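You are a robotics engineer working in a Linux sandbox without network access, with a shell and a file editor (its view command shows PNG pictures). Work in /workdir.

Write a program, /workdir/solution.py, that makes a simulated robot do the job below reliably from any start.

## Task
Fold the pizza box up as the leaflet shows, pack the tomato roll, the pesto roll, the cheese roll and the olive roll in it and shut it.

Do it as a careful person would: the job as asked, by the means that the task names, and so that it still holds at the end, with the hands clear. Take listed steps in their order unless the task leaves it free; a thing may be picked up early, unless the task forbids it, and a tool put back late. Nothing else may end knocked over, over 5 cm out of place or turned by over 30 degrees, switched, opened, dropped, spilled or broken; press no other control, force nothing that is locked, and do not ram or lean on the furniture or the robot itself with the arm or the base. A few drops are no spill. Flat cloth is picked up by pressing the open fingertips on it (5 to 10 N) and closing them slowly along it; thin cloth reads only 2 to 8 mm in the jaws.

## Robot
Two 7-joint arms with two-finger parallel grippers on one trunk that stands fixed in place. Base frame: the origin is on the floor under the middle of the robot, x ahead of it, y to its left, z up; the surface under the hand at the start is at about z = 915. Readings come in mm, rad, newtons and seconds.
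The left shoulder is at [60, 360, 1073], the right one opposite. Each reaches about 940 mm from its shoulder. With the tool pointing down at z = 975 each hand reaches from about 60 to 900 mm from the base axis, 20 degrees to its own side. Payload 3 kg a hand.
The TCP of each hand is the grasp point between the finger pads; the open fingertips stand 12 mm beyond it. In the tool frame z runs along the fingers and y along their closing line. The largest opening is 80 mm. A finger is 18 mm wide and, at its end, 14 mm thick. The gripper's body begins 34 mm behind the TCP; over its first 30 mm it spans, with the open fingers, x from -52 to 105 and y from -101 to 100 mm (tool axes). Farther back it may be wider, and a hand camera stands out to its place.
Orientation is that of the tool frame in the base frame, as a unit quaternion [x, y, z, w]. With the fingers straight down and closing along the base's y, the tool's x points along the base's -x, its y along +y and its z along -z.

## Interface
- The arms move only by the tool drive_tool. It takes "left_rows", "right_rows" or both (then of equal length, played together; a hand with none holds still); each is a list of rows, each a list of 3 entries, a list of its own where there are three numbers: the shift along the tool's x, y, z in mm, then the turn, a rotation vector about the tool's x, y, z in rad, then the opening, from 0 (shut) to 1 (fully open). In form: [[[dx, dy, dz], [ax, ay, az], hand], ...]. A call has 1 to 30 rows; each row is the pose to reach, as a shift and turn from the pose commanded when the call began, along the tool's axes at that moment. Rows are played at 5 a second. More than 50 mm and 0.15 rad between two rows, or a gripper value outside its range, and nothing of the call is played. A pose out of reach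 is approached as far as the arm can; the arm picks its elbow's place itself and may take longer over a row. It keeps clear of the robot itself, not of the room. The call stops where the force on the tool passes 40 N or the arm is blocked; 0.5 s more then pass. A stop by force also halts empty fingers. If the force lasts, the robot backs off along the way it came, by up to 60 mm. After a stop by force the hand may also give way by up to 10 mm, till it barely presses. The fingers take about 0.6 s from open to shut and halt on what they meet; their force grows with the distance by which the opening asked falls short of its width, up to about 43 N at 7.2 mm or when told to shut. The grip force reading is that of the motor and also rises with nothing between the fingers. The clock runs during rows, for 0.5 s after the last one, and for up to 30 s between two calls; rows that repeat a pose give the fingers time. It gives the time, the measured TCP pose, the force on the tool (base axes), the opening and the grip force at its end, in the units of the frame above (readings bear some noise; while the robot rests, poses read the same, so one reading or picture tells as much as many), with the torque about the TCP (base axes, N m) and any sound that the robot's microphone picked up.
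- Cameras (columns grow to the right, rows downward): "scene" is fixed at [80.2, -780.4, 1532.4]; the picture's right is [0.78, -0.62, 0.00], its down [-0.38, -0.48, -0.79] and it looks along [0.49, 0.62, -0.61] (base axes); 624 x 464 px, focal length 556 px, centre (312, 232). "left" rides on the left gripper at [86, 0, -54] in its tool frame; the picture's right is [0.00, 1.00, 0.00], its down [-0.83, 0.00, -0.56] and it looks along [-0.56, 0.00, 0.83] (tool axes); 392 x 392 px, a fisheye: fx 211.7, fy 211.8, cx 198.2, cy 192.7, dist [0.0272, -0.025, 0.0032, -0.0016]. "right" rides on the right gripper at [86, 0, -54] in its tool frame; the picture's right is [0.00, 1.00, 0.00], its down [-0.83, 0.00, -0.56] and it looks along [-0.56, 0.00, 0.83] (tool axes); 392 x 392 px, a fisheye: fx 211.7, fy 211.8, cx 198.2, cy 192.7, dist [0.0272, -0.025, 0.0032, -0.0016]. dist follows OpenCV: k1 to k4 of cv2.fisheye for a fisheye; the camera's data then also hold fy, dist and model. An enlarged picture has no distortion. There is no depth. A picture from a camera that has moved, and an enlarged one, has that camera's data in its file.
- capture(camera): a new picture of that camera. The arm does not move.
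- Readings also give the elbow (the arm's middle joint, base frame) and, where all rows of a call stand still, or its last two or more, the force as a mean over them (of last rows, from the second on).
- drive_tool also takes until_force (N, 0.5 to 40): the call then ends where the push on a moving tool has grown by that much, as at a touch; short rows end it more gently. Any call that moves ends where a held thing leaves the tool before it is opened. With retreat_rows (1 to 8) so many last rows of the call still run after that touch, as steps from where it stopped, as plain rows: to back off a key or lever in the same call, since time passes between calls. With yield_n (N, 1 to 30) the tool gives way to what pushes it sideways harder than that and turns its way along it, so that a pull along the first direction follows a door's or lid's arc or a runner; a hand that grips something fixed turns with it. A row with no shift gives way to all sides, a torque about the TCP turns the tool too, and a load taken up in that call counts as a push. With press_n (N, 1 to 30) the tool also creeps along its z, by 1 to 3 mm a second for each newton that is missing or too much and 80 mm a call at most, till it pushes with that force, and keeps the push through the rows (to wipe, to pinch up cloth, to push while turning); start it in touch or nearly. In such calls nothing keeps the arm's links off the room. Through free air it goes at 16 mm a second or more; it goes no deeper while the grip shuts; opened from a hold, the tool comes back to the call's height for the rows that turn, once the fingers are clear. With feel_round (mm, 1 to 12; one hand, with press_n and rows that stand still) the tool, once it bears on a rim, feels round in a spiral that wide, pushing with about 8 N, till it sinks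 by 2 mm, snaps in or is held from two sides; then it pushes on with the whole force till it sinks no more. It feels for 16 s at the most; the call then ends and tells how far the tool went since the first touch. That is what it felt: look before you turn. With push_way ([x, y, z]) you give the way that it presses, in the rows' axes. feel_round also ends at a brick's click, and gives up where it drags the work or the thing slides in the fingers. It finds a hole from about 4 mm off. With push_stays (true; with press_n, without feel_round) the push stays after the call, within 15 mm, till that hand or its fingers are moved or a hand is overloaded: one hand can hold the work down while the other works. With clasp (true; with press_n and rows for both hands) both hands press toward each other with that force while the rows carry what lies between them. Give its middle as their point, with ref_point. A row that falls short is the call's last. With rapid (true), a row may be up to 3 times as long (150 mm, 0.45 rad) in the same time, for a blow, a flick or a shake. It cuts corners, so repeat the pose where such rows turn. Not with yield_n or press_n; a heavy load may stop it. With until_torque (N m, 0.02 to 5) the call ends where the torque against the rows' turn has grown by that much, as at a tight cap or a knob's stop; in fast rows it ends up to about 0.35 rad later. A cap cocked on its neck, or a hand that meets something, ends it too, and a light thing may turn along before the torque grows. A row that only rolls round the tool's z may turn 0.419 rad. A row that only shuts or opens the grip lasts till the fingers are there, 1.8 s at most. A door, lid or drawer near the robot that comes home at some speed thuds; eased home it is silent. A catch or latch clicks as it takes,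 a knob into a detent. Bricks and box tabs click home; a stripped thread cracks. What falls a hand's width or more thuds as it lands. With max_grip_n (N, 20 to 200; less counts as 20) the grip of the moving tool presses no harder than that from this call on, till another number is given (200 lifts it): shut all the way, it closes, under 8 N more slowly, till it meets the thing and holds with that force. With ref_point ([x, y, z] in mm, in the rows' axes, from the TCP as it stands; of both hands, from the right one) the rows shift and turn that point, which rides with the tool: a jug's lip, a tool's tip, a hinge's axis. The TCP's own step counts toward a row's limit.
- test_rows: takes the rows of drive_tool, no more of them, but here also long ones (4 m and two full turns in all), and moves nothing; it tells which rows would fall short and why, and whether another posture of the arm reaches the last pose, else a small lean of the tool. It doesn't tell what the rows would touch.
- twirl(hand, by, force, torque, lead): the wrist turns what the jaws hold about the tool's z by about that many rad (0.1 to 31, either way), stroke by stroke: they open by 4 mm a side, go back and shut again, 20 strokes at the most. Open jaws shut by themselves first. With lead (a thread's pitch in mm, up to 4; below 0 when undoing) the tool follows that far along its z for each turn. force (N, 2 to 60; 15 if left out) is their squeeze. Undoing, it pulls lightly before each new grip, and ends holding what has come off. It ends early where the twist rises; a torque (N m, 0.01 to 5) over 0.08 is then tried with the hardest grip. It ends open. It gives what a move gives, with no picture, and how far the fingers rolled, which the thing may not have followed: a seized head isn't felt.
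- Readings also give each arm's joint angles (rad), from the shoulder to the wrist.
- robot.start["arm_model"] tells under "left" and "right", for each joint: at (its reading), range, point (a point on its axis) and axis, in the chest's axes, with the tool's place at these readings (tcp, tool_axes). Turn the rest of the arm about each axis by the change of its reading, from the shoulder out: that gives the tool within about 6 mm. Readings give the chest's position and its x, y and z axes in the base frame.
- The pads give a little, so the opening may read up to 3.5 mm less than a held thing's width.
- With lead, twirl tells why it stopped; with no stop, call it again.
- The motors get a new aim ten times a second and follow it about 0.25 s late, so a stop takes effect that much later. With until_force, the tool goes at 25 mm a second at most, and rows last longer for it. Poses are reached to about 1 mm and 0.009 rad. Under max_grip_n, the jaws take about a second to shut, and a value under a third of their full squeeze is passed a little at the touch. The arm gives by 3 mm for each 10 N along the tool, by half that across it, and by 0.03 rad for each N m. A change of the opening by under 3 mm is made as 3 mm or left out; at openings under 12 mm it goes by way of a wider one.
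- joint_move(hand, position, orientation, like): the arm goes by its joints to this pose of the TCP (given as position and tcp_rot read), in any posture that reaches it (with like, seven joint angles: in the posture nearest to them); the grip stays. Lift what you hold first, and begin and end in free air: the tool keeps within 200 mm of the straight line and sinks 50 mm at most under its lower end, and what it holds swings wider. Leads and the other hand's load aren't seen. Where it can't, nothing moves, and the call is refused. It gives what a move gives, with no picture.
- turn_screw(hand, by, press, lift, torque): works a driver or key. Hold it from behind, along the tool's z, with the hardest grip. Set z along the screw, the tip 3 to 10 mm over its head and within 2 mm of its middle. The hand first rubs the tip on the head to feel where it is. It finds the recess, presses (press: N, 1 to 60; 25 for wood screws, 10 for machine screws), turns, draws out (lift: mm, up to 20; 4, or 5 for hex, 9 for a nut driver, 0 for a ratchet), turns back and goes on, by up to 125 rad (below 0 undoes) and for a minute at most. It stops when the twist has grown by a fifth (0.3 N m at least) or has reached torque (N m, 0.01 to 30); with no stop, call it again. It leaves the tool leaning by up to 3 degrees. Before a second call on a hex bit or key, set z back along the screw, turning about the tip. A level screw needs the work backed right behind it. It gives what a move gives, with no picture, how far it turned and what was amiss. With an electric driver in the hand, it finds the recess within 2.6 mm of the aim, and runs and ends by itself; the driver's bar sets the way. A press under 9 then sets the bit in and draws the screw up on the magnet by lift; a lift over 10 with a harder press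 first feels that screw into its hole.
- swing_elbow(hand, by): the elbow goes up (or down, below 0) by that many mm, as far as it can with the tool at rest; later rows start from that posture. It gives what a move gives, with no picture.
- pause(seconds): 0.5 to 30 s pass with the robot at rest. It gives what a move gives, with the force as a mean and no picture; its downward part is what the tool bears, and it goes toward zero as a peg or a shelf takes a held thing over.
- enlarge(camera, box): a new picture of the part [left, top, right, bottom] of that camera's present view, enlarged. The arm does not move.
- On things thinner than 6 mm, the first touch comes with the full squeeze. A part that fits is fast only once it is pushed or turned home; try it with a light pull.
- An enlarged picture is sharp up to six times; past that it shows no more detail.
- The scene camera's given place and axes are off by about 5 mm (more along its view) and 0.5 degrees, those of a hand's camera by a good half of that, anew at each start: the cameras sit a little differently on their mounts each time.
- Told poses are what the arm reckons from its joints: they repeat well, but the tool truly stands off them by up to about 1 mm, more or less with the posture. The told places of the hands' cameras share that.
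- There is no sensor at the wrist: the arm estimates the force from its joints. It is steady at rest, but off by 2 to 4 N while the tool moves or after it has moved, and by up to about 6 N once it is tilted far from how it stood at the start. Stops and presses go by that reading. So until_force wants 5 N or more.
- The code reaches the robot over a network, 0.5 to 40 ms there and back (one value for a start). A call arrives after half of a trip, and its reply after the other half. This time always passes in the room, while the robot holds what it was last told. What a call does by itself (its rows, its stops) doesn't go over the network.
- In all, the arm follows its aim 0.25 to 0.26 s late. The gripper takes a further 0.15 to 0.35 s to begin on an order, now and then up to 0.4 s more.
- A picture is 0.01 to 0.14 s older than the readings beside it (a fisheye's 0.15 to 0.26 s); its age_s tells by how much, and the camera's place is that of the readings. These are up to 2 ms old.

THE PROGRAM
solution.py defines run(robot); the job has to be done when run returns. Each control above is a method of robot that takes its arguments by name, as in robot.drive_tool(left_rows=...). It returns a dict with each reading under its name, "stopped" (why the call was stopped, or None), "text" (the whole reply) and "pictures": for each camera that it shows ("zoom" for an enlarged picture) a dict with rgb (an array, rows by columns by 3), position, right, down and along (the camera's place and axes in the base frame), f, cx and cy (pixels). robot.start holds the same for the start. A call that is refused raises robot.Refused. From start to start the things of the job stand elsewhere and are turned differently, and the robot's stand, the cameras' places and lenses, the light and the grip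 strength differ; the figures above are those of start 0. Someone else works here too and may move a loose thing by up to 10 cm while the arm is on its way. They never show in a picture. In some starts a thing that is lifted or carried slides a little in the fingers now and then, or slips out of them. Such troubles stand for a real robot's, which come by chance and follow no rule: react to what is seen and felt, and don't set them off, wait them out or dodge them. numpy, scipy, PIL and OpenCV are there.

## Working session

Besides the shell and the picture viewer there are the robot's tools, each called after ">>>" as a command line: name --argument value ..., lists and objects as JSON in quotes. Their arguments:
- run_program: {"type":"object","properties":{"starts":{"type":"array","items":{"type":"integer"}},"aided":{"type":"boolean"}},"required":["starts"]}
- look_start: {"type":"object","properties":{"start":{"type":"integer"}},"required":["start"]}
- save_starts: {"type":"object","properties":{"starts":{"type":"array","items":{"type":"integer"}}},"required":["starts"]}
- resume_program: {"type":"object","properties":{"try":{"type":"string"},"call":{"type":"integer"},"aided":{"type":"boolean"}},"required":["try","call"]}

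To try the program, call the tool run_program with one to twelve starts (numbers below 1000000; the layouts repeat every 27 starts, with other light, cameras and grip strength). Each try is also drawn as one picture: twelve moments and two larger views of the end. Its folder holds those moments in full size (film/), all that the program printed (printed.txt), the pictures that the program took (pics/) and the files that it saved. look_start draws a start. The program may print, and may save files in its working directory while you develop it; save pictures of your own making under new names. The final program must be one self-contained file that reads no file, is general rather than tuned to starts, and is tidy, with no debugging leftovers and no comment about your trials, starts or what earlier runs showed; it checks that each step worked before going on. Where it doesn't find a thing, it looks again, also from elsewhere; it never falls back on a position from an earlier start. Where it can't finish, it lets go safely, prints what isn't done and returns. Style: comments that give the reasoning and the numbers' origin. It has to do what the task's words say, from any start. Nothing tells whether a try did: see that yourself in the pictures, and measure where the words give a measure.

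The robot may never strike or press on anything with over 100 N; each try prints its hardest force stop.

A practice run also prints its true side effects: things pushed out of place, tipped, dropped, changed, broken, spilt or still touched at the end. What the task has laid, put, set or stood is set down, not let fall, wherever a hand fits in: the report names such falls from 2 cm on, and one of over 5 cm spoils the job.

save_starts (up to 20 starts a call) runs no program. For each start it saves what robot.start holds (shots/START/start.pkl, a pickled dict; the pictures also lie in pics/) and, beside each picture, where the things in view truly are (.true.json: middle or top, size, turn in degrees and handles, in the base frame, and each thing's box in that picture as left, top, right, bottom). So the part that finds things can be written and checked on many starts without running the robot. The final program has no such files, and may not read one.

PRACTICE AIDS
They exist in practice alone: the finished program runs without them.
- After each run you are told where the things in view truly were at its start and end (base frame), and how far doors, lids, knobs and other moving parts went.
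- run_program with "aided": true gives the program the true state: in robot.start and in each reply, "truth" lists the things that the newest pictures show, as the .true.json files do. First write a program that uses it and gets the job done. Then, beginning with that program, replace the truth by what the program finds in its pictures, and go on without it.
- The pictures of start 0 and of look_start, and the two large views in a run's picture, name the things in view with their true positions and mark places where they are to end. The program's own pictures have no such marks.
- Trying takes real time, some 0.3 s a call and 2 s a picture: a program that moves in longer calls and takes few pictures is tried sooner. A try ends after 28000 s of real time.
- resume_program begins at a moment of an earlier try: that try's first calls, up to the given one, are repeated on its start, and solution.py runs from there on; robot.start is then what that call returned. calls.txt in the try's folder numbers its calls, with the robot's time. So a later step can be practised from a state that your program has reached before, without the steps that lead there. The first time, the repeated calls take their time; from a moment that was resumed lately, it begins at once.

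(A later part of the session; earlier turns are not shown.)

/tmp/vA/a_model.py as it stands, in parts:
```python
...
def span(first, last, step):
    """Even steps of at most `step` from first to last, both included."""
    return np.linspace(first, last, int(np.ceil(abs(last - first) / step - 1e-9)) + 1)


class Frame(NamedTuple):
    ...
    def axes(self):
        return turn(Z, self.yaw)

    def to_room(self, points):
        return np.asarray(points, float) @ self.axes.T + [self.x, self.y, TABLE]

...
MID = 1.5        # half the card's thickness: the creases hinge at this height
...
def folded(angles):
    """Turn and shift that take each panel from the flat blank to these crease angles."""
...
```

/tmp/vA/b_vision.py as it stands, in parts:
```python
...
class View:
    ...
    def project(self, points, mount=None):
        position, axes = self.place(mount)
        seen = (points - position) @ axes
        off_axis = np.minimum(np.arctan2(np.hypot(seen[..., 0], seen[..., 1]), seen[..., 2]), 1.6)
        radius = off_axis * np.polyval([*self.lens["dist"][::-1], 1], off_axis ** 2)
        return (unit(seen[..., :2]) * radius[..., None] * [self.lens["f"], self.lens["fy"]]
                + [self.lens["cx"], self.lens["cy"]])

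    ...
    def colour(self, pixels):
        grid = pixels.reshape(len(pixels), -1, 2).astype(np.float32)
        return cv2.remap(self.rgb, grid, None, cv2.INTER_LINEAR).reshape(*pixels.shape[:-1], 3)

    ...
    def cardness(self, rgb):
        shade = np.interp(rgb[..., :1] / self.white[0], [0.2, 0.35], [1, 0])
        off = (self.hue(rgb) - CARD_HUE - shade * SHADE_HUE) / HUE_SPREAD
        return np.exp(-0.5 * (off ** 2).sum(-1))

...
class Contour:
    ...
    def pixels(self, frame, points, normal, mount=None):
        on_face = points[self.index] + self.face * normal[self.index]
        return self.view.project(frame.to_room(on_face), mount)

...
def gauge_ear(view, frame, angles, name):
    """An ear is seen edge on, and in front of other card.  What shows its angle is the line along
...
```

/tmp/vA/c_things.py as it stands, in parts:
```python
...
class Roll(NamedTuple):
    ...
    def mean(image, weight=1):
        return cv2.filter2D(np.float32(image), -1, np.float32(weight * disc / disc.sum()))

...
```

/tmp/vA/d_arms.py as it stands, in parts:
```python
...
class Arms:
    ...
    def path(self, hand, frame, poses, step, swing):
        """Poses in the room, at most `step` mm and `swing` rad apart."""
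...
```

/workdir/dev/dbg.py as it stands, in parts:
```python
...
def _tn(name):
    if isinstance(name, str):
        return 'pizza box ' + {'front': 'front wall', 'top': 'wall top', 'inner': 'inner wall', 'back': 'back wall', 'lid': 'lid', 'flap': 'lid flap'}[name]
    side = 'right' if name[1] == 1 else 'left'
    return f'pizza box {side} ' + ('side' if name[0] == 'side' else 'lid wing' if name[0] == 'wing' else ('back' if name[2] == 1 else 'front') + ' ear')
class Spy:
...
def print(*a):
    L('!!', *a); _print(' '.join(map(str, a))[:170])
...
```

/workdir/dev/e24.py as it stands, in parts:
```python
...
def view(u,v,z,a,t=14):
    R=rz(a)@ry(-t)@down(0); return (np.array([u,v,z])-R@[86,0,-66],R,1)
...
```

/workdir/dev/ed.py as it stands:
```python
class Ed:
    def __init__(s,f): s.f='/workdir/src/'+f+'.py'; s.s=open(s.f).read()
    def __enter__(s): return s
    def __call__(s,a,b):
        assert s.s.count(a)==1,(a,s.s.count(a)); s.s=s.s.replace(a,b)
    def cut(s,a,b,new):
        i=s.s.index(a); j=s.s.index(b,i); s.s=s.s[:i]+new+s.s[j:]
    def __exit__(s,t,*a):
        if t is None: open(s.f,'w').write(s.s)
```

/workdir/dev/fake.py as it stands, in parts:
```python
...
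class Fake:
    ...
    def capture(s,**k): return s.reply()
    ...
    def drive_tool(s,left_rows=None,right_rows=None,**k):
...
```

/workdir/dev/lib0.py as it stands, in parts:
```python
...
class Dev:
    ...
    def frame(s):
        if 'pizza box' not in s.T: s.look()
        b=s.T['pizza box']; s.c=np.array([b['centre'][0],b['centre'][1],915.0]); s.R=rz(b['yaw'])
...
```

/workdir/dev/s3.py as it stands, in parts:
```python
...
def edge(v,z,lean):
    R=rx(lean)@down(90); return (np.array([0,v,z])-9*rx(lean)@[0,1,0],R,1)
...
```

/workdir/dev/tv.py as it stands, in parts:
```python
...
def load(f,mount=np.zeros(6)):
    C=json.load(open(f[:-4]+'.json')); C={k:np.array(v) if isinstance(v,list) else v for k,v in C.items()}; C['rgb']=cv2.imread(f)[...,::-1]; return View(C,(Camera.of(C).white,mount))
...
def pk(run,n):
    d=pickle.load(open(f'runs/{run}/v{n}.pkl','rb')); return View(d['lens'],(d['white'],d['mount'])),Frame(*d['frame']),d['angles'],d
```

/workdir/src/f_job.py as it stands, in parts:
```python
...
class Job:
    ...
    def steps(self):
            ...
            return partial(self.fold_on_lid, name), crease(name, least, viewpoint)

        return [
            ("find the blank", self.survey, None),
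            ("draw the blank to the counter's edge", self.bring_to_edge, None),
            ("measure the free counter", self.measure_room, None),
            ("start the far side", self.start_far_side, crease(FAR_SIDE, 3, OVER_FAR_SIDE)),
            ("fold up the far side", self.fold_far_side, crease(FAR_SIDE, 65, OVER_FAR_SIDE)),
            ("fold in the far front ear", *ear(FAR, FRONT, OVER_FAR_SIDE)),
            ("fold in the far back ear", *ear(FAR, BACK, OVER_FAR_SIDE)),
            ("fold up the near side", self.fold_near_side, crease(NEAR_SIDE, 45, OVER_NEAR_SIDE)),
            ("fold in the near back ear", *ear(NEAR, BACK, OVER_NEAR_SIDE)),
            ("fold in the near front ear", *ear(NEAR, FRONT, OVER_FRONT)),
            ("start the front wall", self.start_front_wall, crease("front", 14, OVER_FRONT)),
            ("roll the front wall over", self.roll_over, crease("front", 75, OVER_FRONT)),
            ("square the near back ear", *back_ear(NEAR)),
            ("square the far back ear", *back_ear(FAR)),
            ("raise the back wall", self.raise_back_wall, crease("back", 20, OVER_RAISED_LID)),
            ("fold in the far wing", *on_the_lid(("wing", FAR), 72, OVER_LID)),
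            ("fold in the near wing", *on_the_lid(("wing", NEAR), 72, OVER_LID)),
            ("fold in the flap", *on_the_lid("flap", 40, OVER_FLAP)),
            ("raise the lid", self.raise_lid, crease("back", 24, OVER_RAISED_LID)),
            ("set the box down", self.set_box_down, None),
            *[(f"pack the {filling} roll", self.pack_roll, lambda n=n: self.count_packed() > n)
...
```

```bash
cd /workdir; cat dev/show.py; ls dev; grep -h 'pick_roll:14[78][0-9]' runs/08*/log.txt runs/077*/log.txt | grep -v ':147[0-9]' | awk '{for(i=1;i<=NF;i++) if($i=="w") print $(i+1), $(i+3)}' | sort -n | awk '{printf "%s/%s ", $1,$2}'
```

```text
# show.py run:n ... : draw the saved fits
exec(open('dev/tv.py').read())
ims=[]
for a in sys.argv[1:]:
    run,n=a.split(':'); v,fr,an,d=pk(glob.glob(f'runs/{run}')[0][5:],int(n))
    im=draw(v,Fit(fr,an,v.mount,0,0)); cv2.putText(im,a,(5,20),0,.6,(0,255,255),1); ims.append(im)
while len(ims)%2: ims.append(0*ims[0])
cv2.imwrite('pics/s.png',np.vstack([np.hstack(ims[i:i+2]) for i in range(0,len(ims),2)]))
cd.py
col.py
dbg.py
dry.py
dry2.py
e1.py
e10.py
e11.py
e12.py
e13.py
e14.py
e15.py
e16.py
e17.py
e18.py
e19.py
e2.py
e20.py
e21.py
e21d.py
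e22.py
e23.py
e24.py
e3.py
e4.py
e5.py
e6.py
e7.py
e8.py
e9.py
ed.py
fake.py
grid.py
l.sh
lg.sh
lib0.py
mk.py
rect.py
refit.py
refit2.py
refit3.py
refit4.py
refit4s.py
ro.sh
rolls.py
rolls2.py
s2.py
s3.py
sheet.py
show.py
steps.py
sum.py
t1.py
t2.py
t3.py
tr.sh
tv.py
x1.py
x2.py
x3.py
x4.py
x5.py
x6.py
47.4/1.3 49.8/1.1 49.9/0.0 49.9/0.9 49.9/1.6 50.0/0.4 50.0/0.5 50.0/0.5 50.0/1.0 50.1/0.5 50.1/0.7 50.1/0.8 50.1/0.9 50.1/0.9 50.1/1.6 50.2/0.2 50.2/0.3 50.2/0.4 50.2/0.4 50.2/0.5 50.2/0.5 50.2/0.6 50.2/0.6 50.2/0.6 50.2/0.7 50.2/0.7 50.2/0.8 50.2/0.8 50.2/0.9 50.2/0.9 50.2/0.9 50.2/1.0 50.2/1.0 50.2/1.1 50.2/1.1 50.2/1.1 50.2/1.2 50.2/1.2 50.2/1.4 50.3/0.2 50.3/0.6 50.3/0.7 50.3/0.8 50.3/0.9 50.3/1.0 50.3/1.2 50.3/1.3 50.4/0.2 50.4/0.3 50.4/0.4 50.4/0.6 50.4/0.8 50.4/0.8 50.4/0.9 50.4/0.9 50.4/1.0 50.4/1.1 50.4/1.1 50.4/1.2 50.4/1.2 50.4/1.3 50.4/1.6 50.4/1.6 50.4/1.6 50.4/1.7 50.5/0.5 50.7/1.1 
```

```bash
cd /workdir; python3 dev/show.py 082_start16:182 082_start16:189 082_start16:196 082_start29:163
```

```text
(no output)
```

View /workdir/pics/s.png

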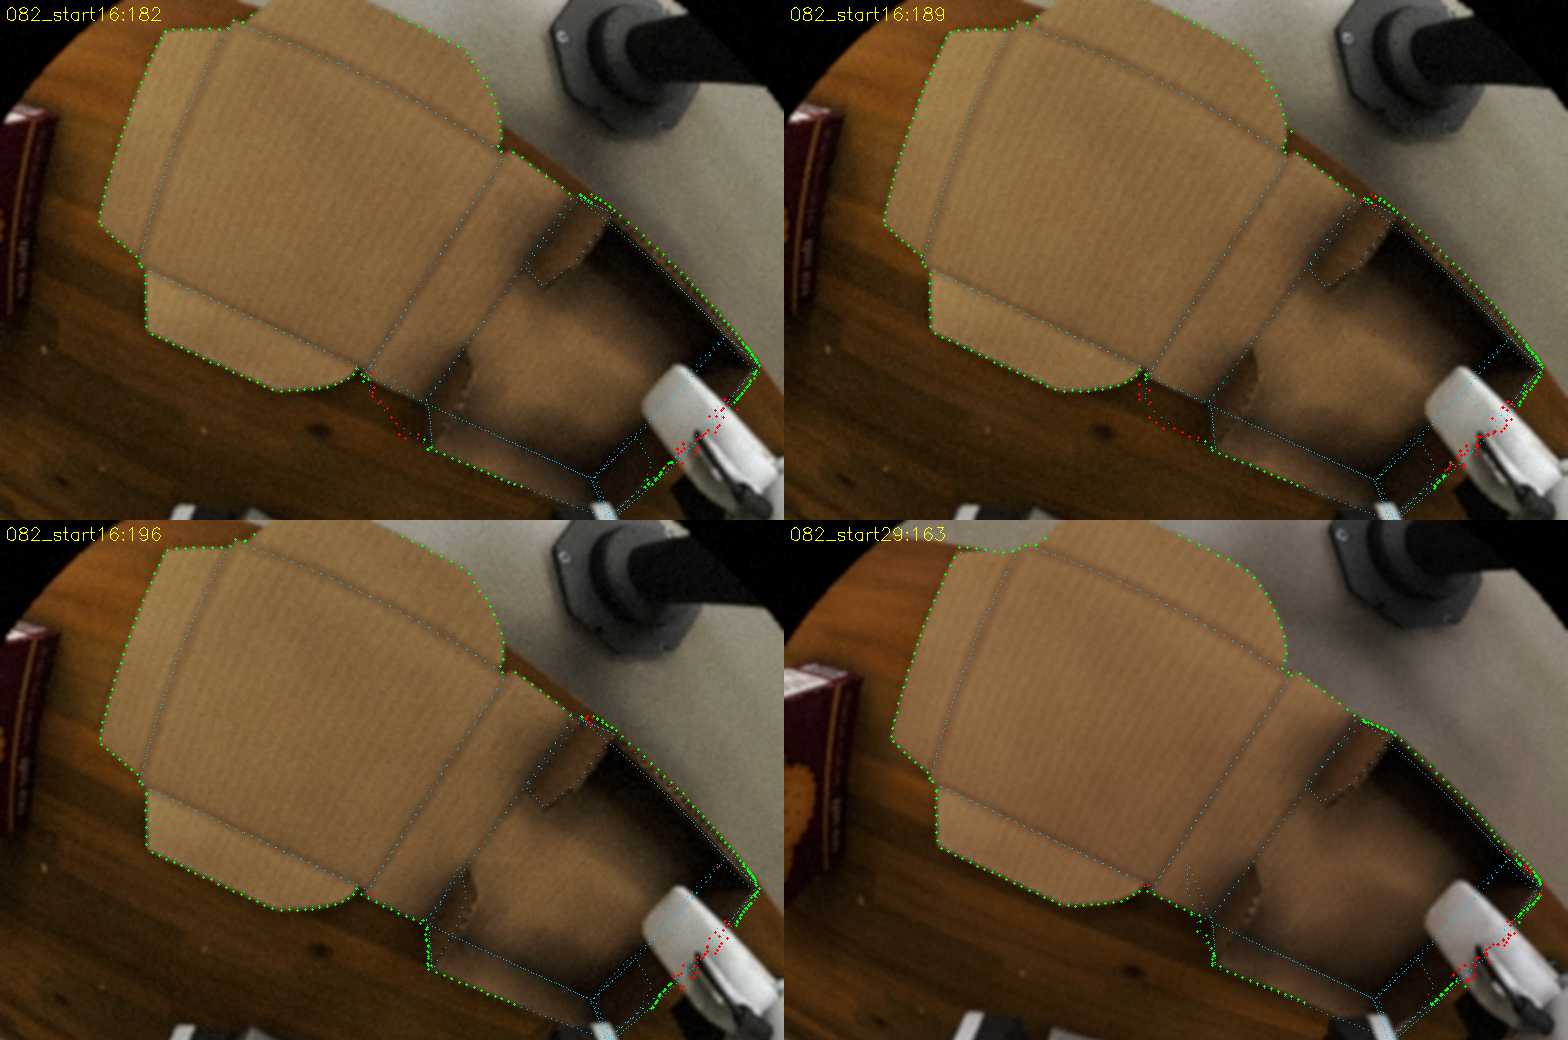

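```bash
cd /workdir; cat dev/tv.py; cat dev/refit4.py; cat dev/refit4s.py
```

```text
import sys,glob,json,time,pickle
exec(open('src/a_model.py').read()+open('src/b_vision.py').read()+open('src/c_things.py').read())
np.set_printoptions(precision=2,suppress=True,linewidth=200)
def load(f,mount=np.zeros(6)):
    C=json.load(open(f[:-4]+'.json')); C={k:np.array(v) if isinstance(v,list) else v for k,v in C.items()}; C['rgb']=cv2.imread(f)[...,::-1]; return View(C,(Camera.of(C).white,mount))
def draw(v,fit,k=2):
    im=cv2.resize(v.rgb[...,::-1].astype('u1'),None,fx=k,fy=k,interpolation=cv2.INTER_CUBIC); v=View(v.lens,(v.white,fit.mount)); c=Contour(v,fit.frame,fit.angles,3); P,_,N=rim_points(fit.angles)
    for p in v.project(fit.frame.to_room(P)): cv2.circle(im,tuple(((p+.5)*k-.5).round().astype(int).tolist()),0,(255,200,0),-1)
    for p,ok in zip(c.edge,c.clear): cv2.circle(im,tuple(((p+.5)*k-.5).round().astype(int).tolist()),1,(0,255,0) if ok else (0,0,255),-1)
    return im[:260*k]
def truth(n):
    return [t for c in('scene','left','right') for t in json.load(open(f'shots/{n}/pics/000_{c}.true.json'))['things'] if t['name']=='pizza box'][0]
def pk(run,n):
    d=pickle.load(open(f'runs/{run}/v{n}.pkl','rb')); return View(d['lens'],(d['white'],d['mount'])),Frame(*d['frame']),d['angles'],d
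# refit4.py TAG GLOB... : refit all saved views with the present src; results to /tmp/TAG.pkl
import sys,os
SRC=os.environ.get('SRC','src')
exec(open('dev/tv.py').read().replace("'src/",f"'{SRC}/"))
from multiprocessing import Pool
exec(open('dev/refit.py').read().split('import re,os\n')[1].split('E_=[]')[0])
def one(a):
    run,n=a; v,fr,an,d=pk(run,n); T=d['T']; un={k:x for k,x in d['other'].items() if k[0]!='ear'}
    if not v.mount.any() or 'before' not in d: return
    f=match_box(v,Frame(*d['before'][0]),dict(d['before'][1]),un); tr={k:T.get(tn(k),{}).get('now',np.nan) for k in un}
    b=T.get('pizza box'); e=np.r_[f.frame.from_room([*b['centre'][:2],915])[:2],wrap(b['yaw']-f.frame.yaw)] if b else np.zeros(3)
    return dict(id=f'{run}:{n}',share=f.share,doubt=f.doubt,e=e,ang={sh(k):(f.angles[k],tr[k],d['before'][1][k]) for k in un})
jobs=[(r[5:],int(os.path.basename(f)[1:-4])) for p in sys.argv[2:] for r in sorted(glob.glob('runs/'+p)) for f in sorted(glob.glob(r+'/v*.pkl'))]
R=[r for r in Pool(2).map(one,jobs) if r]; pickle.dump(R,open(f'/tmp/{sys.argv[1]}.pkl','wb'))
import pickle,sys,numpy as np,collections
np.set_printoptions(precision=2,suppress=True,linewidth=200)
for t in sys.argv[1:]:
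    R=pickle.load(open(f'/tmp/{t}.pkl','rb')); S=np.array([r['share'] for r in R]); E=np.abs([r['e'] for r in R]); ok=S>=.45
    print(t,len(R),'share pct0,1,5,50',np.percentile(S,[0,1,5,50]),'err50',np.median(E[ok],0),'err95',np.percentile(E[ok],95,axis=0),'max',E[ok].max(0),'doubt',max(r['doubt'] for r in R))
    print('  low',[(r['id'],round(r['share'],2)) for r in R if r['share']<.52])
    print('  off',[(r['id'],k,round(a[0]),round(a[1] if a[1]==a[1] else a[2])) for r in R for k,a in r['ang'].items() if k not in('top','inner') and abs(a[0]-(a[1] if a[1]==a[1] else a[2]))>7.5])
```

```bash
cd /workdir; cat > dev/ears.py <<'EOF'
# ears.py : compare ear gauges on the saved views
exec(open('dev/tv.py').read())
import os,collections
def tn(name):
    side='right' if name[1]==1 else 'left'
    return f'pizza box {side} '+('back' if name[2]==1 else 'front')+' ear'
A=span(-8,104,2); cases=[]
for r in sorted(sum([glob.glob('runs/'+p) for p in('07[0-7]*','080*','082*','083*')],[])):
    if not os.path.exists(r+'/log.txt'): continue
    steps=[(int(l.split(' call ')[1].split()[0]),l[3:].split(' call')[0]) for l in open(r+'/log.txt') if l.startswith('==')]
    for f in sorted(glob.glob(r+'/v*.pkl')):
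        n=int(os.path.basename(f)[1:-4]); v,fr,an,d=pk(r[5:],n); st=[s for c,s in steps if c<n][-1]
        ears=[k for k in d['free'] if k[0]=='ear']
        if not ears: continue
        extra=[]
        if 'far front ear' in st: extra=[('ear',-1,1)]
        if 'square the near' in st: extra=[('ear',-1,1)]
        if 'near back ear' in st and 'fold' in st: extra=[]
        for k in ears+extra:
            t=d['T'].get(tn(k),{}).get('now')
            if t is None:
                if k in extra or d['T']: continue
                t=86 if 'square' in st else 69
            cases.append((f'{r[5:]}:{n}',st+(' X' if k in extra else ''),k,t,v,fr,an))
def lines(v,fr,an,name,lo=94,hi=121):
    _,s,t=name; edge=np.array([[s*132.5,t*x,MID] for x in span(lo,hi,1)]); out=[]
    for a in A:
        ax,sh=folded({**an,name:a})[name]; out.append(v.colour(v.project(fr.to_room(edge@ax.T+sh))))
    return np.array(out)
L=[lines(*c[4:],c[2]) for c in cases]
pickle.dump(([c[:4] for c in cases],L,[c[4].white for c in cases]),open('/tmp/ears.pkl','wb')); print(len(L),collections.Counter(c[1] for c in cases))
EOF
python3 dev/ears.py
cat > dev/ears2.py <<'EOF'
import pickle,numpy as np,collections
C,L,W=pickle.load(open('/tmp/ears.pkl','rb')); A=np.linspace(-8,104,57)
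def d2(l): return l[:,6:]+l[:,:-6]-2*l[:,3:-3]
def dem(l,p=6):
    d=d2(l); return np.abs((d*np.exp(2j*np.pi*np.arange(d.shape[1])/p)).mean(1))
def sgn(l,p=6):
    d=d2(l); m=np.median(np.abs(d),1)[:,None]*1.5+1e-6; d=np.clip(d,-m,m); return np.abs((d*np.exp(2j*np.pi*np.arange(d.shape[1])/p)).mean(1))
def anti(l):
    d=d2(l); return np.sqrt(np.maximum(0,np.median(-d[:,3:]*d[:,:-3],1)))
T={'log':lambda x:np.log(x[...,1]+10),'log30':lambda x:np.log(x[...,1]+30),'sqrt':lambda x:np.sqrt(x[...,1]),'lin':lambda x:x[...,1],'sum':lambda x:x.sum(-1),'sqsum':lambda x:np.sqrt(x.sum(-1)),'logsum':lambda x:np.log(x.sum(-1)+60)}
M={'med':lambda l:np.median(np.abs(d2(l)),1),'dem':dem,'clip':sgn,'anti':anti}
for tn,tf in T.items():
  for mn,mf in M.items():
    R=[];bad=[]
    for c,l in zip(C,L):
        s=mf(tf(l)); near=np.abs(A-c[3])<=11; R.append(s[near].max()/(s[np.abs(A-c[3])>15].max()+1e-9))
        if abs(A[s.argmax()]-c[3])>13: bad.append(c[0][:3]+c[0][9:]+f'({A[s.argmax()]:.0f}/{c[3]:.0f})')
    print(tn,mn,np.percentile(R,[0,1,5,25,50]).round(2),len(bad),*bad[:7])
EOF
python3 dev/ears2.py
```

```text
210 Counter({'square the far back ear': 30, 'fold in the near back ear': 28, 'fold in the near front ear': 28, 'fold in the far front ear': 28, 'fold in the far back ear': 28, 'square the near back ear': 28, 'fold in the far front ear X': 20, 'square the near back ear X': 20})
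log med [0.84 0.97 1.36 2.1  2.99] 3 08216:182(14/86) 08216:189(6/86) 08229:163(40/86)
log dem [0.53 0.62 0.78 1.28 1.81] 28 0712:156(28/65) 0712:163(-2/89) 0712:82(84/68) 0713:181(50/68) 0713:82(52/71) 0745:171(104/67) 0775:159(50/67)
log clip [0.48 0.61 0.75 1.47 2.27] 23 0712:156(26/65) 0712:163(22/89) 0712:82(96/68) 0713:82(50/71) 0714:159(34/68) 0745:171(104/67) 0775:159(38/67)
log anti [0.62 0.87 1.21 2.5  3.88] 5 08027:169(50/72) 08035:188(42/71) 08216:182(12/86) 08216:189(6/86) 08229:170(22/86)
log30 med [0.98 1.1  1.37 2.31 3.29] 1 08229:163(104/86)
log30 dem [0.6  0.71 0.89 1.38 1.95] 17 0712:156(28/65) 0712:163(-2/89) 0713:82(52/71) 0745:171(104/67) 0775:159(50/67) 0775:85(26/70) 08028:89(54/69)
log30 clip [0.52 0.69 0.84 1.64 2.45] 18 0712:156(26/65) 0712:163(22/89) 0713:82(50/71) 0714:159(34/68) 0745:171(104/67) 0775:159(100/67) 0775:85(26/70)
log30 anti [0.63 0.99 1.32 2.58 4.38] 3 08027:169(50/72) 08216:182(12/86) 08229:170(22/86)
sqrt med [0.95 1.07 1.35 2.11 3.06] 1 08229:163(40/86)
sqrt dem [0.61 0.68 0.81 1.3  1.84] 21 0712:156(28/65) 0712:163(-2/89) 0713:82(52/71) 0714:64(74/-1) 0745:171(104/67) 0775:159(98/67) 0775:85(26/70)
sqrt clip [0.51 0.68 0.83 1.54 2.34] 19 0712:156(26/65) 0712:163(22/89) 0713:82(50/71) 0714:159(34/68) 0745:171(104/67) 0775:159(100/67) 0779:112(98/69)
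sqrt anti [0.61 0.98 1.3  2.37 4.16] 4 08027:169(50/72) 08035:188(42/71) 08216:182(12/86) 08229:170(22/86)
lin med [0.83 0.85 1.14 1.8  3.22] 6 0712:156(92/65) 0714:159(88/68) 07413:110(16/68) 08035:90(14/-1) 08229:163(104/86) 08229:75(22/69)
lin dem [0.53 0.57 0.73 1.22 1.8 ] 27 0712:163(58/89) 0713:82(52/71) 0713:82(72/-1) 0714:64(74/-1) 07413:93(22/70) 0745:171(104/67) 0745:64(70/-1)
lin clip [0.6  0.66 0.84 1.58 2.31] 18 0712:156(26/65) 0712:163(58/89) 0713:82(50/71) 0714:159(104/68) 07413:110(16/68) 0745:171(104/67) 0775:159(100/67)
lin anti [0.75 0.92 1.14 2.31 4.51] 5 0713:82(20/-1) 0775:64(60/-1) 08027:169(50/72) 08039:73(20/-1) 08216:182(12/86)
sum med [0.84 0.96 1.14 1.87 3.21] 3 07413:110(16/68) 08229:163(104/86) 08229:75(22/69)
sum dem [0.53 0.57 0.74 1.26 1.82] 29 0712:163(74/89) 0712:64(72/-1) 0713:82(52/71) 0713:82(72/-1) 0714:64(74/-1) 07413:93(22/70) 0745:171(104/67)
sum clip [0.71 0.74 0.93 1.65 2.44] 12 0712:156(50/65) 0713:82(50/71) 0714:159(104/68) 07413:110(16/68) 0745:171(104/67) 0775:159(98/67) 0775:85(26/70)
sum anti [0.7  0.86 1.14 2.45 4.55] 6 0775:64(38/-1) 08027:169(50/72) 08027:77(72/-0) 08035:90(18/-1) 08039:73(20/-1) 08216:182(14/86)
sqsum med [0.97 1.2  1.44 2.13 3.08] 1 08216:182(14/86)
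sqsum dem [0.58 0.67 0.9  1.36 1.85] 20 0712:156(50/65) 0712:163(-2/89) 0713:82(52/71) 07413:93(22/70) 0745:171(104/67) 0775:159(38/67) 0775:85(26/70)
sqsum clip [0.6  0.74 0.9  1.64 2.48] 16 0712:156(50/65) 0712:163(0/89) 0713:82(50/71) 0714:159(34/68) 0745:171(104/67) 0775:159(38/67) 0775:85(26/70)
sqsum anti [0.68 1.05 1.38 2.59 4.26] 2 08027:169(50/72) 08216:182(14/86)
logsum med [0.92 1.15 1.46 2.29 3.23] 1 08216:182(14/86)
logsum dem [0.56 0.68 0.86 1.39 1.94] 15 0712:156(50/65) 0712:163(-2/89) 0713:82(52/71) 0775:159(38/67) 0775:85(26/70) 08028:89(54/69) 08033:181(102/88)
logsum clip [0.58 0.73 0.87 1.66 2.53] 15 0712:156(50/65) 0712:163(0/89) 0713:82(50/71) 0714:159(34/68) 0745:171(104/67) 0775:159(38/67) 0775:85(26/70)
logsum anti [0.64 1.01 1.43 2.71 4.49] 2 08027:169(50/72) 08216:182(14/86)
```

```bash
cd /workdir; cat > dev/ears3.py <<'EOF'
import pickle,numpy as np,collections
exec(open('dev/tv.py').read())
from scipy.ndimage import uniform_filter1d as uf, maximum_filter1d as mf1
C,L,W=pickle.load(open('/tmp/ears.pkl','rb')); A=np.linspace(-8,104,57)
def d2(l): return l[:,6:]+l[:,:-6]-2*l[:,3:-3]
def anti(l):
    d=d2(l); return np.sqrt(np.maximum(0,np.median(-d[:,3:]*d[:,:-3],1)))
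def med(l): return np.median(np.abs(d2(l)),1)
class V(View):
    def __init__(s,w): s.white=w
def card(x,w): return V(w).cardness(x.mean(1))
ls=lambda x,k=60:np.log(x.sum(-1)+k)
M={'med60':lambda x,w:med(ls(x)),'med100':lambda x,w:med(ls(x,100)),'med150':lambda x,w:med(ls(x,150)),
 'medRG':lambda x,w:med(np.log(x[...,:2].sum(-1)+70)),
 'med*card':lambda x,w:med(ls(x,100))*np.sqrt(card(x,w)),
 'med*card4':lambda x,w:med(ls(x,100))*card(x,w)**.25,
 'med*(card>.1)':lambda x,w:med(ls(x,100))*(card(x,w)>.1),
 'med+anti':lambda x,w:med(ls(x,100))+anti(ls(x,100)),
 'smooth':lambda x,w:uf(med(ls(x,100)),3),
 'smooth2':lambda x,w:uf(med(ls(x,100)),2),
 'presmooth':lambda x,w:med(uf(ls(x,100),2,axis=0)),
 'presmooth3':lambda x,w:med(uf(ls(x,100),3,axis=0)),
 'along':lambda x,w:med(uf(ls(x,100),2,axis=1)),
 'along3':lambda x,w:med(uf(ls(x,100),3,axis=1)),
 'along2+pre2':lambda x,w:med(uf(uf(ls(x,100),2,axis=1),2,axis=0)),
 'p35':lambda x,w:np.percentile(np.abs(d2(ls(x,100))),35,axis=1),
 'p60':lambda x,w:np.percentile(np.abs(d2(ls(x,100))),60,axis=1),
 'rootmean':lambda x,w:np.sqrt(np.abs(d2(ls(x,100)))).mean(1)**2,
 'rootmean*card':lambda x,w:np.sqrt(np.abs(d2(ls(x,100)))).mean(1)**2*card(x,w)**.25,
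}
for mn,mf in M.items():
    R=[];bad=[];E=[]
    for c,l,w in zip(C,L,W):
        s=mf(l,w); near=np.abs(A-c[3])<=11; R.append(s[near].max()/(s[np.abs(A-c[3])>15].max()+1e-9)); E.append(A[s.argmax()]-c[3])
    o=np.argsort(R)[:4]
    print(mn,np.percentile(R,[0,1,5,25,50]).round(2),np.percentile(E,[1,50,99]).round(),*[C[i][0][:3]+C[i][0][9:]+f'({C[i][3]:.0f})' for i in o])
EOF
python3 dev/ears3.py; grep -n "enlarge" dev/*.py | head -5; ls runs/*/pics/*zoom*.json 2>/dev/null | head -3
```

```text
med60 [0.92 1.15 1.46 2.29 3.23] [-12.  -4.   5.] 08216:182(86) 08229:163(86) 08216:196(86) 08037:179(88)
med100 [0.99 1.23 1.47 2.32 3.37] [-12.  -4.   5.] 08216:182(86) 08229:163(86) 08216:196(86) 0714:159(68)
med150 [1.02 1.23 1.48 2.26 3.39] [-11.  -4.   5.] 08229:163(86) 08216:182(86) 0714:159(68) 07413:110(68)
medRG [0.95 1.16 1.44 2.31 3.31] [-12.  -4.   5.] 08229:163(86) 08216:196(86) 08216:182(86) 0714:159(68)
med*card [1.26 1.31 1.5  2.86 4.14] [-8. -4.  5.] 0745:64(-1) 0775:64(71) 08229:163(86) 0713:82(-1)
med*card4 [1.16 1.38 1.62 2.77 4.1 ] [-9. -4.  5.] 08229:163(86) 0714:159(68) 0775:159(67) 0775:64(71)
med*(card>.1) [1.04 1.27 1.7  2.64 3.74] [-11.  -4.   5.] 08229:163(86) 08216:196(86) 0714:159(68) 0775:159(67)
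med+anti [0.8  1.26 1.45 2.64 4.09] [-11.  -4.   5.] 08216:182(86) 08229:163(86) 08027:169(72) 08037:179(88)
smooth [0.98 1.08 1.48 2.13 2.97] [-11.  -4.   5.] 08216:182(86) 08229:163(86) 0714:159(68) 07413:110(68)
smooth2 [1.01 1.18 1.49 2.35 3.36] [-10.  -3.   5.] 08216:182(86) 08229:163(86) 07413:110(68) 0714:159(68)
presmooth [1.03 1.07 1.55 2.39 3.27] [-11.  -3.   5.] 08216:182(86) 07413:110(68) 08216:196(86) 08229:163(86)
presmooth3 [1.   1.08 1.47 2.23 3.12] [-11.  -5.   3.] 08216:182(86) 0714:159(68) 07413:110(68) 08229:163(86)
along [1.13 1.2  1.47 2.3  3.23] [-13.  -4.   3.] 08216:182(86) 08229:163(86) 07413:110(68) 08216:196(86)
along3 [1.08 1.17 1.43 2.16 3.1 ] [-12.  -4.   3.] 08216:196(86) 0714:159(68) 08216:182(86) 07413:110(68)
along2+pre2 [1.01 1.11 1.49 2.36 3.28] [-11.  -3.   5.] 0714:159(68) 08229:163(86) 07413:110(68) 08216:182(86)
p35 [1.09 1.12 1.34 2.18 3.39] [-13.  -4.   5.] 08037:179(88) 07413:110(68) 08027:176(87) 08033:73(70)
p60 [1.1  1.24 1.5  2.4  3.21] [-11.  -4.   3.] 08229:163(86) 08216:182(86) 0714:159(68) 08216:196(86)
rootmean [1.1  1.26 1.54 2.23 3.08] [-11.  -4.   3.] 08229:163(86) 08216:182(86) 07413:110(68) 08037:179(88)
rootmean*card [1.31 1.46 1.74 2.64 3.69] [-9. -4.  3.] 0745:64(71) 0775:64(71) 08229:163(86) 0714:159(68)
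dev/e18.py:6:        d.look('right'); robot.enlarge(camera='right',box=[100,95,296,291])
dev/e19.py:6:        d.look('right'); robot.enlarge(camera='right',box=[70,35,326,291])
dev/e19.py:7:        robot.enlarge(camera='right',box=[130,40,266,176])
dev/e4.py:18:    r=robot.enlarge(camera='right',box=[140,220,260,340])
dev/fake.py:60:    enlarge=pause=swing_elbow=capture
runs/002_start0/pics/001_zoom.json
runs/002_start0/pics/002_zoom.json
runs/002_start0/pics/003_zoom.json
```

```bash
cd /workdir; cat > /tmp/e2.py <<'EOF'
exec(open('/workdir/dev/ed.py').read())
with Ed('b_vision') as e:
    e('''    which the flutes in its cut upper edge come and go, every 6 mm."""
    _, s, t = name
    grey = np.log(view.rgb[..., 1] + 10)
''','''    which the flutes in its cut upper edge come and go, every 6 mm.  The roots keep a single step
    in brightness from counting much, and the offset does the same for the grain in deep shade."""
    _, s, t = name
''')
    e('''        pixels = view.project(frame.to_room(edge @ axes.T + shift))
        line = cv2.remap(grey, pixels[None].astype(np.float32), None, cv2.INTER_LINEAR)[0]
        return np.median(np.abs(line[6:] + line[:-6] - 2 * line[3:-3]))
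''','''        rgb = view.colour(view.project(frame.to_room(edge @ axes.T + shift)))
        line = np.log(rgb.sum(1) + 100)
        swings = np.sqrt(np.abs(line[6:] + line[:-6] - 2 * line[3:-3]))
        return swings.mean() * view.cardness(rgb.mean(0)) ** 0.125
''')
EOF
python3 /tmp/e2.py
cat >> dev/ears.py <<'EOF'
E=np.array([gauge_ear(*c[4:],c[2])-c[3] for c in cases]); print('err',np.percentile(E,[0,1,50,99,100]))
for st in sorted({c[1] for c in cases}):
    g=[e+c[3] for e,c in zip(E,cases) if c[1]==st]; print(st,min(g),max(g))
EOF
python3 dev/ears.py
cat > solution.py <<'EOF'
def run(robot):
    robot.capture(camera='left')
    f=[robot.pause(seconds=0.5)['left_grip_force'] for _ in range(30)]; print(f)
    r=robot.drive_tool(left_rows=[[[0,0,-20],[0,0,0],50.7/80]]*3); print(r['text'])
    robot.capture(camera='left')
EOF
```

```text
210 Counter({'square the far back ear': 30, 'fold in the near back ear': 28, 'fold in the near front ear': 28, 'fold in the far front ear': 28, 'fold in the far back ear': 28, 'square the near back ear': 28, 'fold in the far front ear X': 20, 'square the near back ear X': 20})
err [-10.2   -9.    -4.     3.19   5.  ]
fold in the far back ear 60.0 68.0
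fold in the far front ear 60.0 68.0
fold in the far front ear X -8.0 -8.0
fold in the near back ear 64.0 74.0
fold in the near front ear 64.0 76.0
square the far back ear 78.0 86.0
square the near back ear 80.0 88.0
square the near back ear X 62.0 68.0
```

>>> resume_program --try "082_start40" --call 279 --aided true

```text
start 40: the program ran to its end; ended at 557 s after 33 calls; force stops 0; side effects: pizza roll is still touched; picture: runs/083_start40/film.png
truly, at the start (base frame, mm): pizza box middle [720.0, -223.0, 916.0], turned 165.0 degrees; tomato roll middle [749.0, 112.0, 929.0], turned -88.0 degrees; pizza box inside top [720.0, -224.0, 918.0], turned 165.0 degrees; pesto roll middle [746.0, 196.0, 929.0], turned -18.0 degrees; cheese roll middle [665.0, 108.0, 929.0], turned 52.0 degrees; olive roll middle [662.0, 192.0, 929.0], turned 122.0 degrees; small baking tin middle [706.0, 152.0, 920.0], turned -88.0 degrees; pizza box right side middle [613.0, -194.0, 916.0], turned to -0.0 degrees (shut 90.0, open 0.0); pizza box right back ear middle [584.0, -306.0, 916.0], turned to 0.0 degrees (shut 90.0, open 0.0); pizza box back wall middle [690.0, -334.0, 916.0], turned to -0.0 degrees (shut 90.0, open 0.0); pizza box right front ear middle [643.0, -81.0, 916.0], turned to -0.0 degrees (shut 90.0, open 0.0); pizza box front wall middle [750.0, -111.0, 916.0], turned to -0.0 degrees (shut 90.0, open 0.0); pizza box wall top middle [757.0, -84.0, 916.0], turned to -0.0 degrees (shut 90.0, open 0.0); pizza box left side middle [827.0, -251.0, 916.0], turned to 0.0 degrees (shut 90.0, open 0.0); pizza box inner wall middle [764.0, -58.0, 916.0], turned to 0.0 degrees (shut 90.0, open 0.0); pizza box left back ear middle [797.0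, -362.0, 916.0], turned to 0.0 degrees (shut 90.0, open 0.0)
truly, at the end (base frame, mm): pizza box middle [643.0, -91.0, 916.0], turned 180.0 degrees; tomato roll middle [612.0, -128.0, 928.0], turned -133.0 degrees; pizza box inside top [643.0, -93.0, 918.0], turned 180.0 degrees; pesto roll middle [745.0, 196.0, 979.0], turned -18.0 degrees; cheese roll middle [665.0, 108.0, 929.0], turned 52.0 degrees; olive roll middle [662.0, 192.0, 929.0], turned 122.0 degrees; small baking tin middle [706.0, 152.0, 920.0], turned -88.0 degrees; toaster cancel button middle [880.0, 170.0, 953.0], slid to -0.0 (shut 0.0, open 2.0); toaster browning dial middle [877.0, 110.0, 953.0], turned to 100.0 degrees (shut 0.0, open 250.0); pizza box lid flap middle [643.0, -367.0, 1059.0], turned to 56.2 degrees (shut 90.0, open 0.0); pizza box wall top middle [643.0, -3.0, 965.0], turned to 87.4 degrees (shut 90.0, open 0.0); pizza box front wall middle [643.0, 0.0, 941.0], turned to 89.4 degrees (shut 90.0, open 0.0); pizza box inner wall middle [643.0, -7.0, 941.0], turned to 91.7 degrees (shut 90.0, open 0.0); toaster lever middle [986.0, 140.0, 1041.0], slid to -0.0 (shut 0.0, open 76.0); cracker box flap middle [759.0, -660.0, 1125.0], turned to 0.1 degrees (shut 0.0, open 190.0); kitchen scale middle [960.0, 335.0, 924.0], turned -88.0 degrees
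truly, parts that move: pizza box right side turns from 90 (shut) to 0 (open) degrees: -0 at the start, -0.2 to 98.7 on the way, 89 at the end; pizza box right back ear turns from 90 (shut) to 0 (open) degrees: 0 at the start, 0 to 149.7 on the way, 86.8 at the end; pizza box back wall turns from 90 (shut) to 0 (open) degrees: -0 at the start, -2.7 to 34.2 on the way, 34.2 at the end; pizza box right front ear turns from 90 (shut) to 0 (open) degrees: -0 at the start, -0 to 124.3 on the way, 89.6 at the end; pizza box front wall turns from 90 (shut) to 0 (open) degrees: -0 at the start, -0 to 90.6 on the way, 89.4 at the end; pizza box wall top turns from 90 (shut) to 0 (open) degrees: -0 at the start, -0 to 98.2 on the way, 87.4 at the end; pizza box left side turns from 90 (shut) to 0 (open) degrees: 0 at the start, 0 to 135 on the way, 89.1 at the end; pizza box inner wall turns from 90 (shut) to 0 (open) degrees: 0 at the start, 0 to 105.3 on the way, 91.7 at the end
[0.5, 0.6, 0.2, 0.7, 0.5, 0.5, 0.7, 0.5, 0.4, 0.9, 0.5, 0.7, 0.3, 0.8, 0.5, 0.8, 0.7, 0.8, 0.9, 0.8, 1.0, 0.7, 0.9, 0.7, 0.6, 0.7, 0.6, 0.2, 0.6, 1.2]
t: 556.9
left_position: [743.3, 195.8, 989.8]
left_tcp_rot: [0.005, 1.0, 0.002, 0.025]
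left_ft_force: [1.0, 1.0, -1.9]
left_mean force: [0.91, 1.23, -1.62]
left_torque: [-0.18, 0.23, -0.07]
left_gripper_width: 50.2
left_grip_force: 0.8
left_joint angles: [0.017, 0.538, 0.272, 1.552, -0.178, 1.028, 0.328]
left_elbow: [290.2, 333.9, 1304.1]
right_position: [569.9, -494.2, 1190.8]
right_tcp_rot: [-0.253, 0.967, 0.0, -0.002]
right_ft_force: [0.4, -0.1, -0.6]
right_mean force: [0.61, -0.17, -0.62]
right_torque: [-0.06, 0.07, -0.04]
right_gripper_width: 80.0
right_grip_force: 0.1
right_joint angles: [-0.218, -0.11, -0.037, 1.887, -0.005, 1.368, -0.766]
right_elbow: [105.9, -373.2, 1396.0]
left joints allow a turn about the tool's z of: [4.363, -1.92]
chest position: [0.1, 0.0, 1072.9]
chest axes: [[1.0, 0.0, 0.0], [0.0, 1.0, 0.0], [0.0, 0.0, 1.0]]
```

```bash
cd /workdir; ls runs/083_start40/pics; python3 -c "
import cv2,glob,numpy as np
f=sorted(glob.glob('runs/083_start40/pics/*left.png'))[-2:]
cv2.imwrite('pics/s.png',np.hstack([cv2.resize(cv2.imread(x),None,fx=2,fy=2,interpolation=cv2.INTER_CUBIC) for x in f]))"
```

```text
324_left.json
324_left.png
357_left.json
357_left.png
```

View /workdir/pics/s.png

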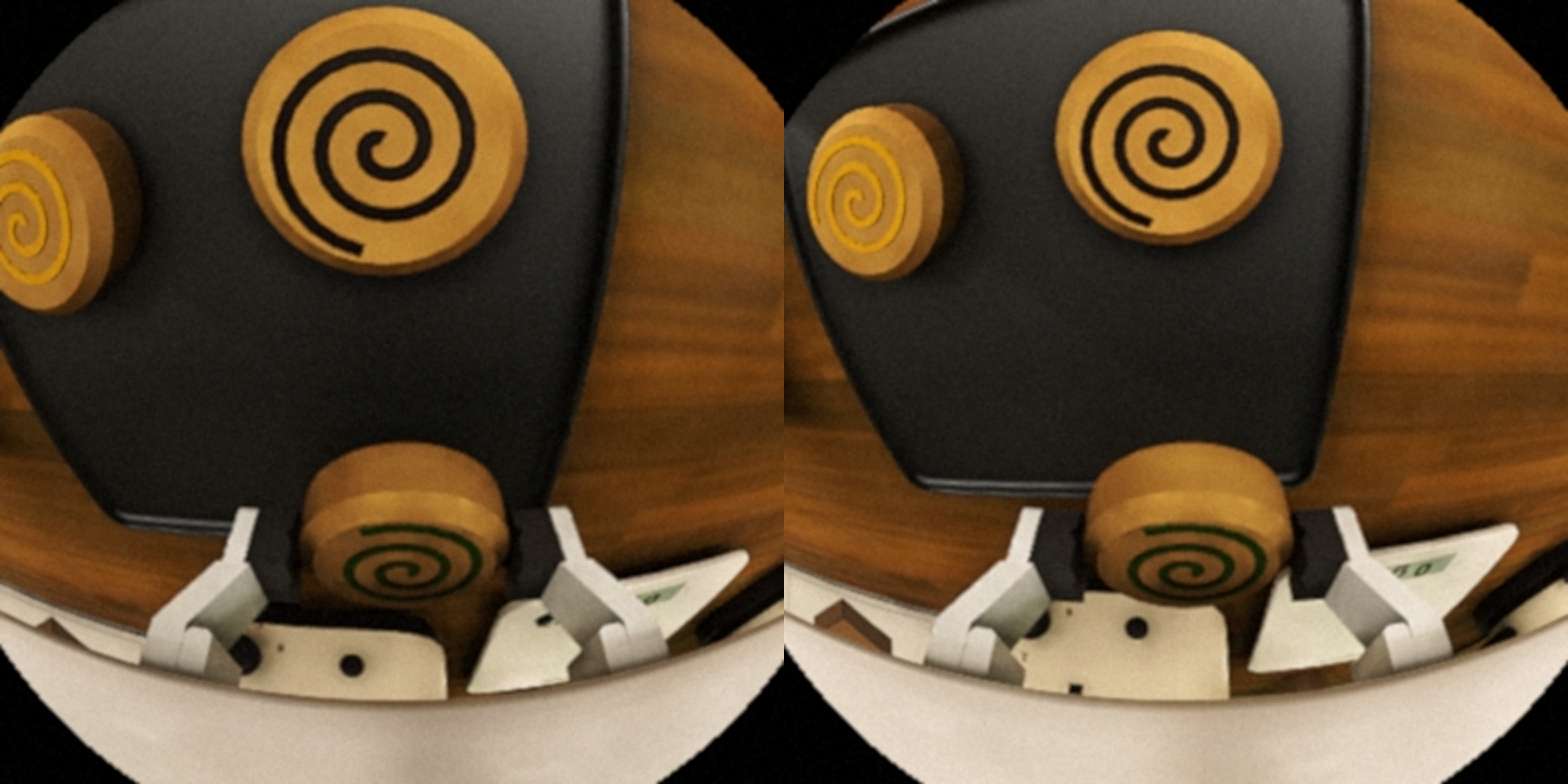

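```bash
cd /workdir; sed -n 303,320p runs/082_start30/calls.txt | cut -c1-150; cat > solution.py <<'EOF'
def run(robot):
    f=[robot.pause(seconds=0.5) for _ in range(24)]; print([x['left_grip_force'] for x in f]); print([x['left_gripper_width'] for x in f]); print([x['right_grip_force'] for x in f])
    robot.capture(camera='left')
EOF
```

```text
303 587.5 s drive_tool
304 588.7 s drive_tool
305 589.9 s drive_tool
306 590.9 s pause
307 592.0 s pause
308 593.0 s pause
309 594.0 s pause
310 595.0 s drive_tool
311 596.0 s pause
312 597.1 s pause
313 598.1 s pause
314 599.1 s pause
315 600.2 s pause
316 601.2 s pause
317 602.3 s pause
318 603.3 s pause
319 604.1 s drive_tool
320 605.1 s pause
```

>>> resume_program --try "082_start30" --call 310

```text
start 30: the program ran to its end; ended at 620 s after 25 calls; force stops 0; side effects: pizza roll is still touched; picture: runs/084_start30/film.png
truly, at the start (base frame, mm): pizza box middle [621.0, -218.0, 916.0], turned -170.0 degrees; tomato roll middle [484.0, 189.0, 929.0], turned 70.0 degrees; pizza box inside top [621.0, -220.0, 918.0], turned -170.0 degrees; pesto roll middle [455.0, 110.0, 929.0], turned 140.0 degrees; cheese roll middle [563.0, 160.0, 929.0], turned -150.0 degrees; olive roll middle [534.0, 81.0, 929.0], turned -80.0 degrees; toaster lever middle [786.0, 90.0, 1041.0], slid to -0.0 (shut 0.0, open 76.0); pizza box right side middle [512.0, -238.0, 916.0], turned to 0.0 degrees (shut 90.0, open 0.0); kitchen scale tare button middle [676.0, 227.0, 934.0], slid to -0.0 (shut 0.0, open 2.0); pizza box right front ear middle [491.0, -122.0, 916.0], turned to -0.0 degrees (shut 90.0, open 0.0); small baking tin middle [509.0, 135.0, 920.0], turned 70.0 degrees; pizza box right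 back ear middle [533.0, -351.0, 916.0], turned to 0.0 degrees (shut 90.0, open 0.0); pizza box front wall middle [600.0, -104.0, 916.0], turned to -0.0 degrees (shut 90.0, open 0.0); toaster browning dial middle [677.0, 60.0, 953.0], turned to 100.0 degrees (shut 0.0, open 250.0); pizza box wall top middle [596.0, -78.0, 916.0], turned to -0.0 degrees (shut 90.0, open 0.0); pizza box back wall middle [641.0, -332.0, 916.0], turned to -0.0 degrees (shut 90.0, open 0.0)
truly, at the end (base frame, mm): pizza box middle [475.0, -220.0, 916.0], turned -180.0 degrees; tomato roll middle [509.0, -254.0, 928.0], turned 115.0 degrees; pizza box inside top [475.0, -221.0, 918.0], turned -180.0 degrees; pesto roll middle [455.0, 109.0, 958.0], turned 140.0 degrees; cheese roll middle [563.0, 160.0, 929.0], turned -150.0 degrees; olive roll middle [534.0, 81.0, 929.0], turned -80.0 degrees; small baking tin middle [509.0, 135.0, 920.0], turned 70.0 degrees; cracker box flap middle [565.0, -711.0, 1126.0], turned to 0.8 degrees (shut 0.0, open 190.0); pizza box lid flap middle [477.0, -494.0, 1061.0], turned to 55.4 degrees (shut 90.0, open 0.0); toaster browning dial middle [677.0, 60.0, 953.0], turned to 100.0 degrees (shut 0.0, open 250.0); cracker sleeve middle [531.0, -715.0, 1019.0], turned -161.0 degrees; pizza box front wall middle [474.0, -128.0, 941.0], turned to 89.4 degrees (shut 90.0, open 0.0); pizza box wall top middle [474.0, -131.0, 965.0], turned to 88.3 degrees (shut 90.0, open 0.0); pizza box inner wall middle [474.0, -135.0, 941.0], turned to 90.9 degrees (shut 90.0, open 0.0); kitchen scale tare button middle [676.0, 227.0, 934.0], slid to -0.0 (shut 0.0, open 2.0); cracker box middle [565.0, -716.0, 1020.0], turned 179.0 degrees
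truly, parts that move: toaster lever slides from 0 (shut) to 76 (open) mm: -0 at the start, -0 to -0 on the way, -0 at the end; pizza box right side turns from 90 (shut) to 0 (open) degrees: 0 at the start, -0.3 to 97 on the way, 89.1 at the end; kitchen scale tare button slides from 0 (shut) to 2 (open) mm: -0 at the start, -0 to -0 on the way, -0 at the end; pizza box right front ear turns from 90 (shut) to 0 (open) degrees: -0 at the start, -0 to 123.2 on the way, 89.6 at the end; pizza box right back ear turns from 90 (shut) to 0 (open) degrees: 0 at the start, 0 to 153 on the way, 88.5 at the end; pizza box front wall turns from 90 (shut) to 0 (open) degrees: -0 at the start, -0 to 90.6 on the way, 89.4 at the end; toaster browning dial turns from 0 (shut) to 250 (open) degrees: 100 at the start, 100 to 100 on the way, 100 at the end; pizza box wall top turns from 90 (shut) to 0 (open) degrees: -0 at the start, -0 to 98.1 on the way, 88.3 at the end
[0.3, 0.6, 0.7, 0.0, 0.4, 0.6, 0.9, 0.5, 0.4, 0.9, 0.5, 0.9, 0.4, 0.9, 0.7, 0.5, 0.3, 0.6, 0.6, 0.9, 0.3, 0.1, 0.5, 1.0]
[50.4, 50.4, 50.4, 50.4, 50.4, 50.4, 50.4, 50.4, 50.4, 50.4, 50.4, 50.4, 50.4, 50.4, 50.4, 50.4, 50.4, 50.4, 50.4, 50.4, 50.4, 50.4, 50.4, 50.4]
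[0.0, 0.2, 0.0, 0.1, 0.0, 0.0, 0.1, 0.1, 0.1, 0.0, 0.0, 0.0, 0.1, 0.0, 0.0, 0.1, 0.0, 0.0, 0.2, 0.0, 0.0, 0.1, 0.0, 0.1]
```

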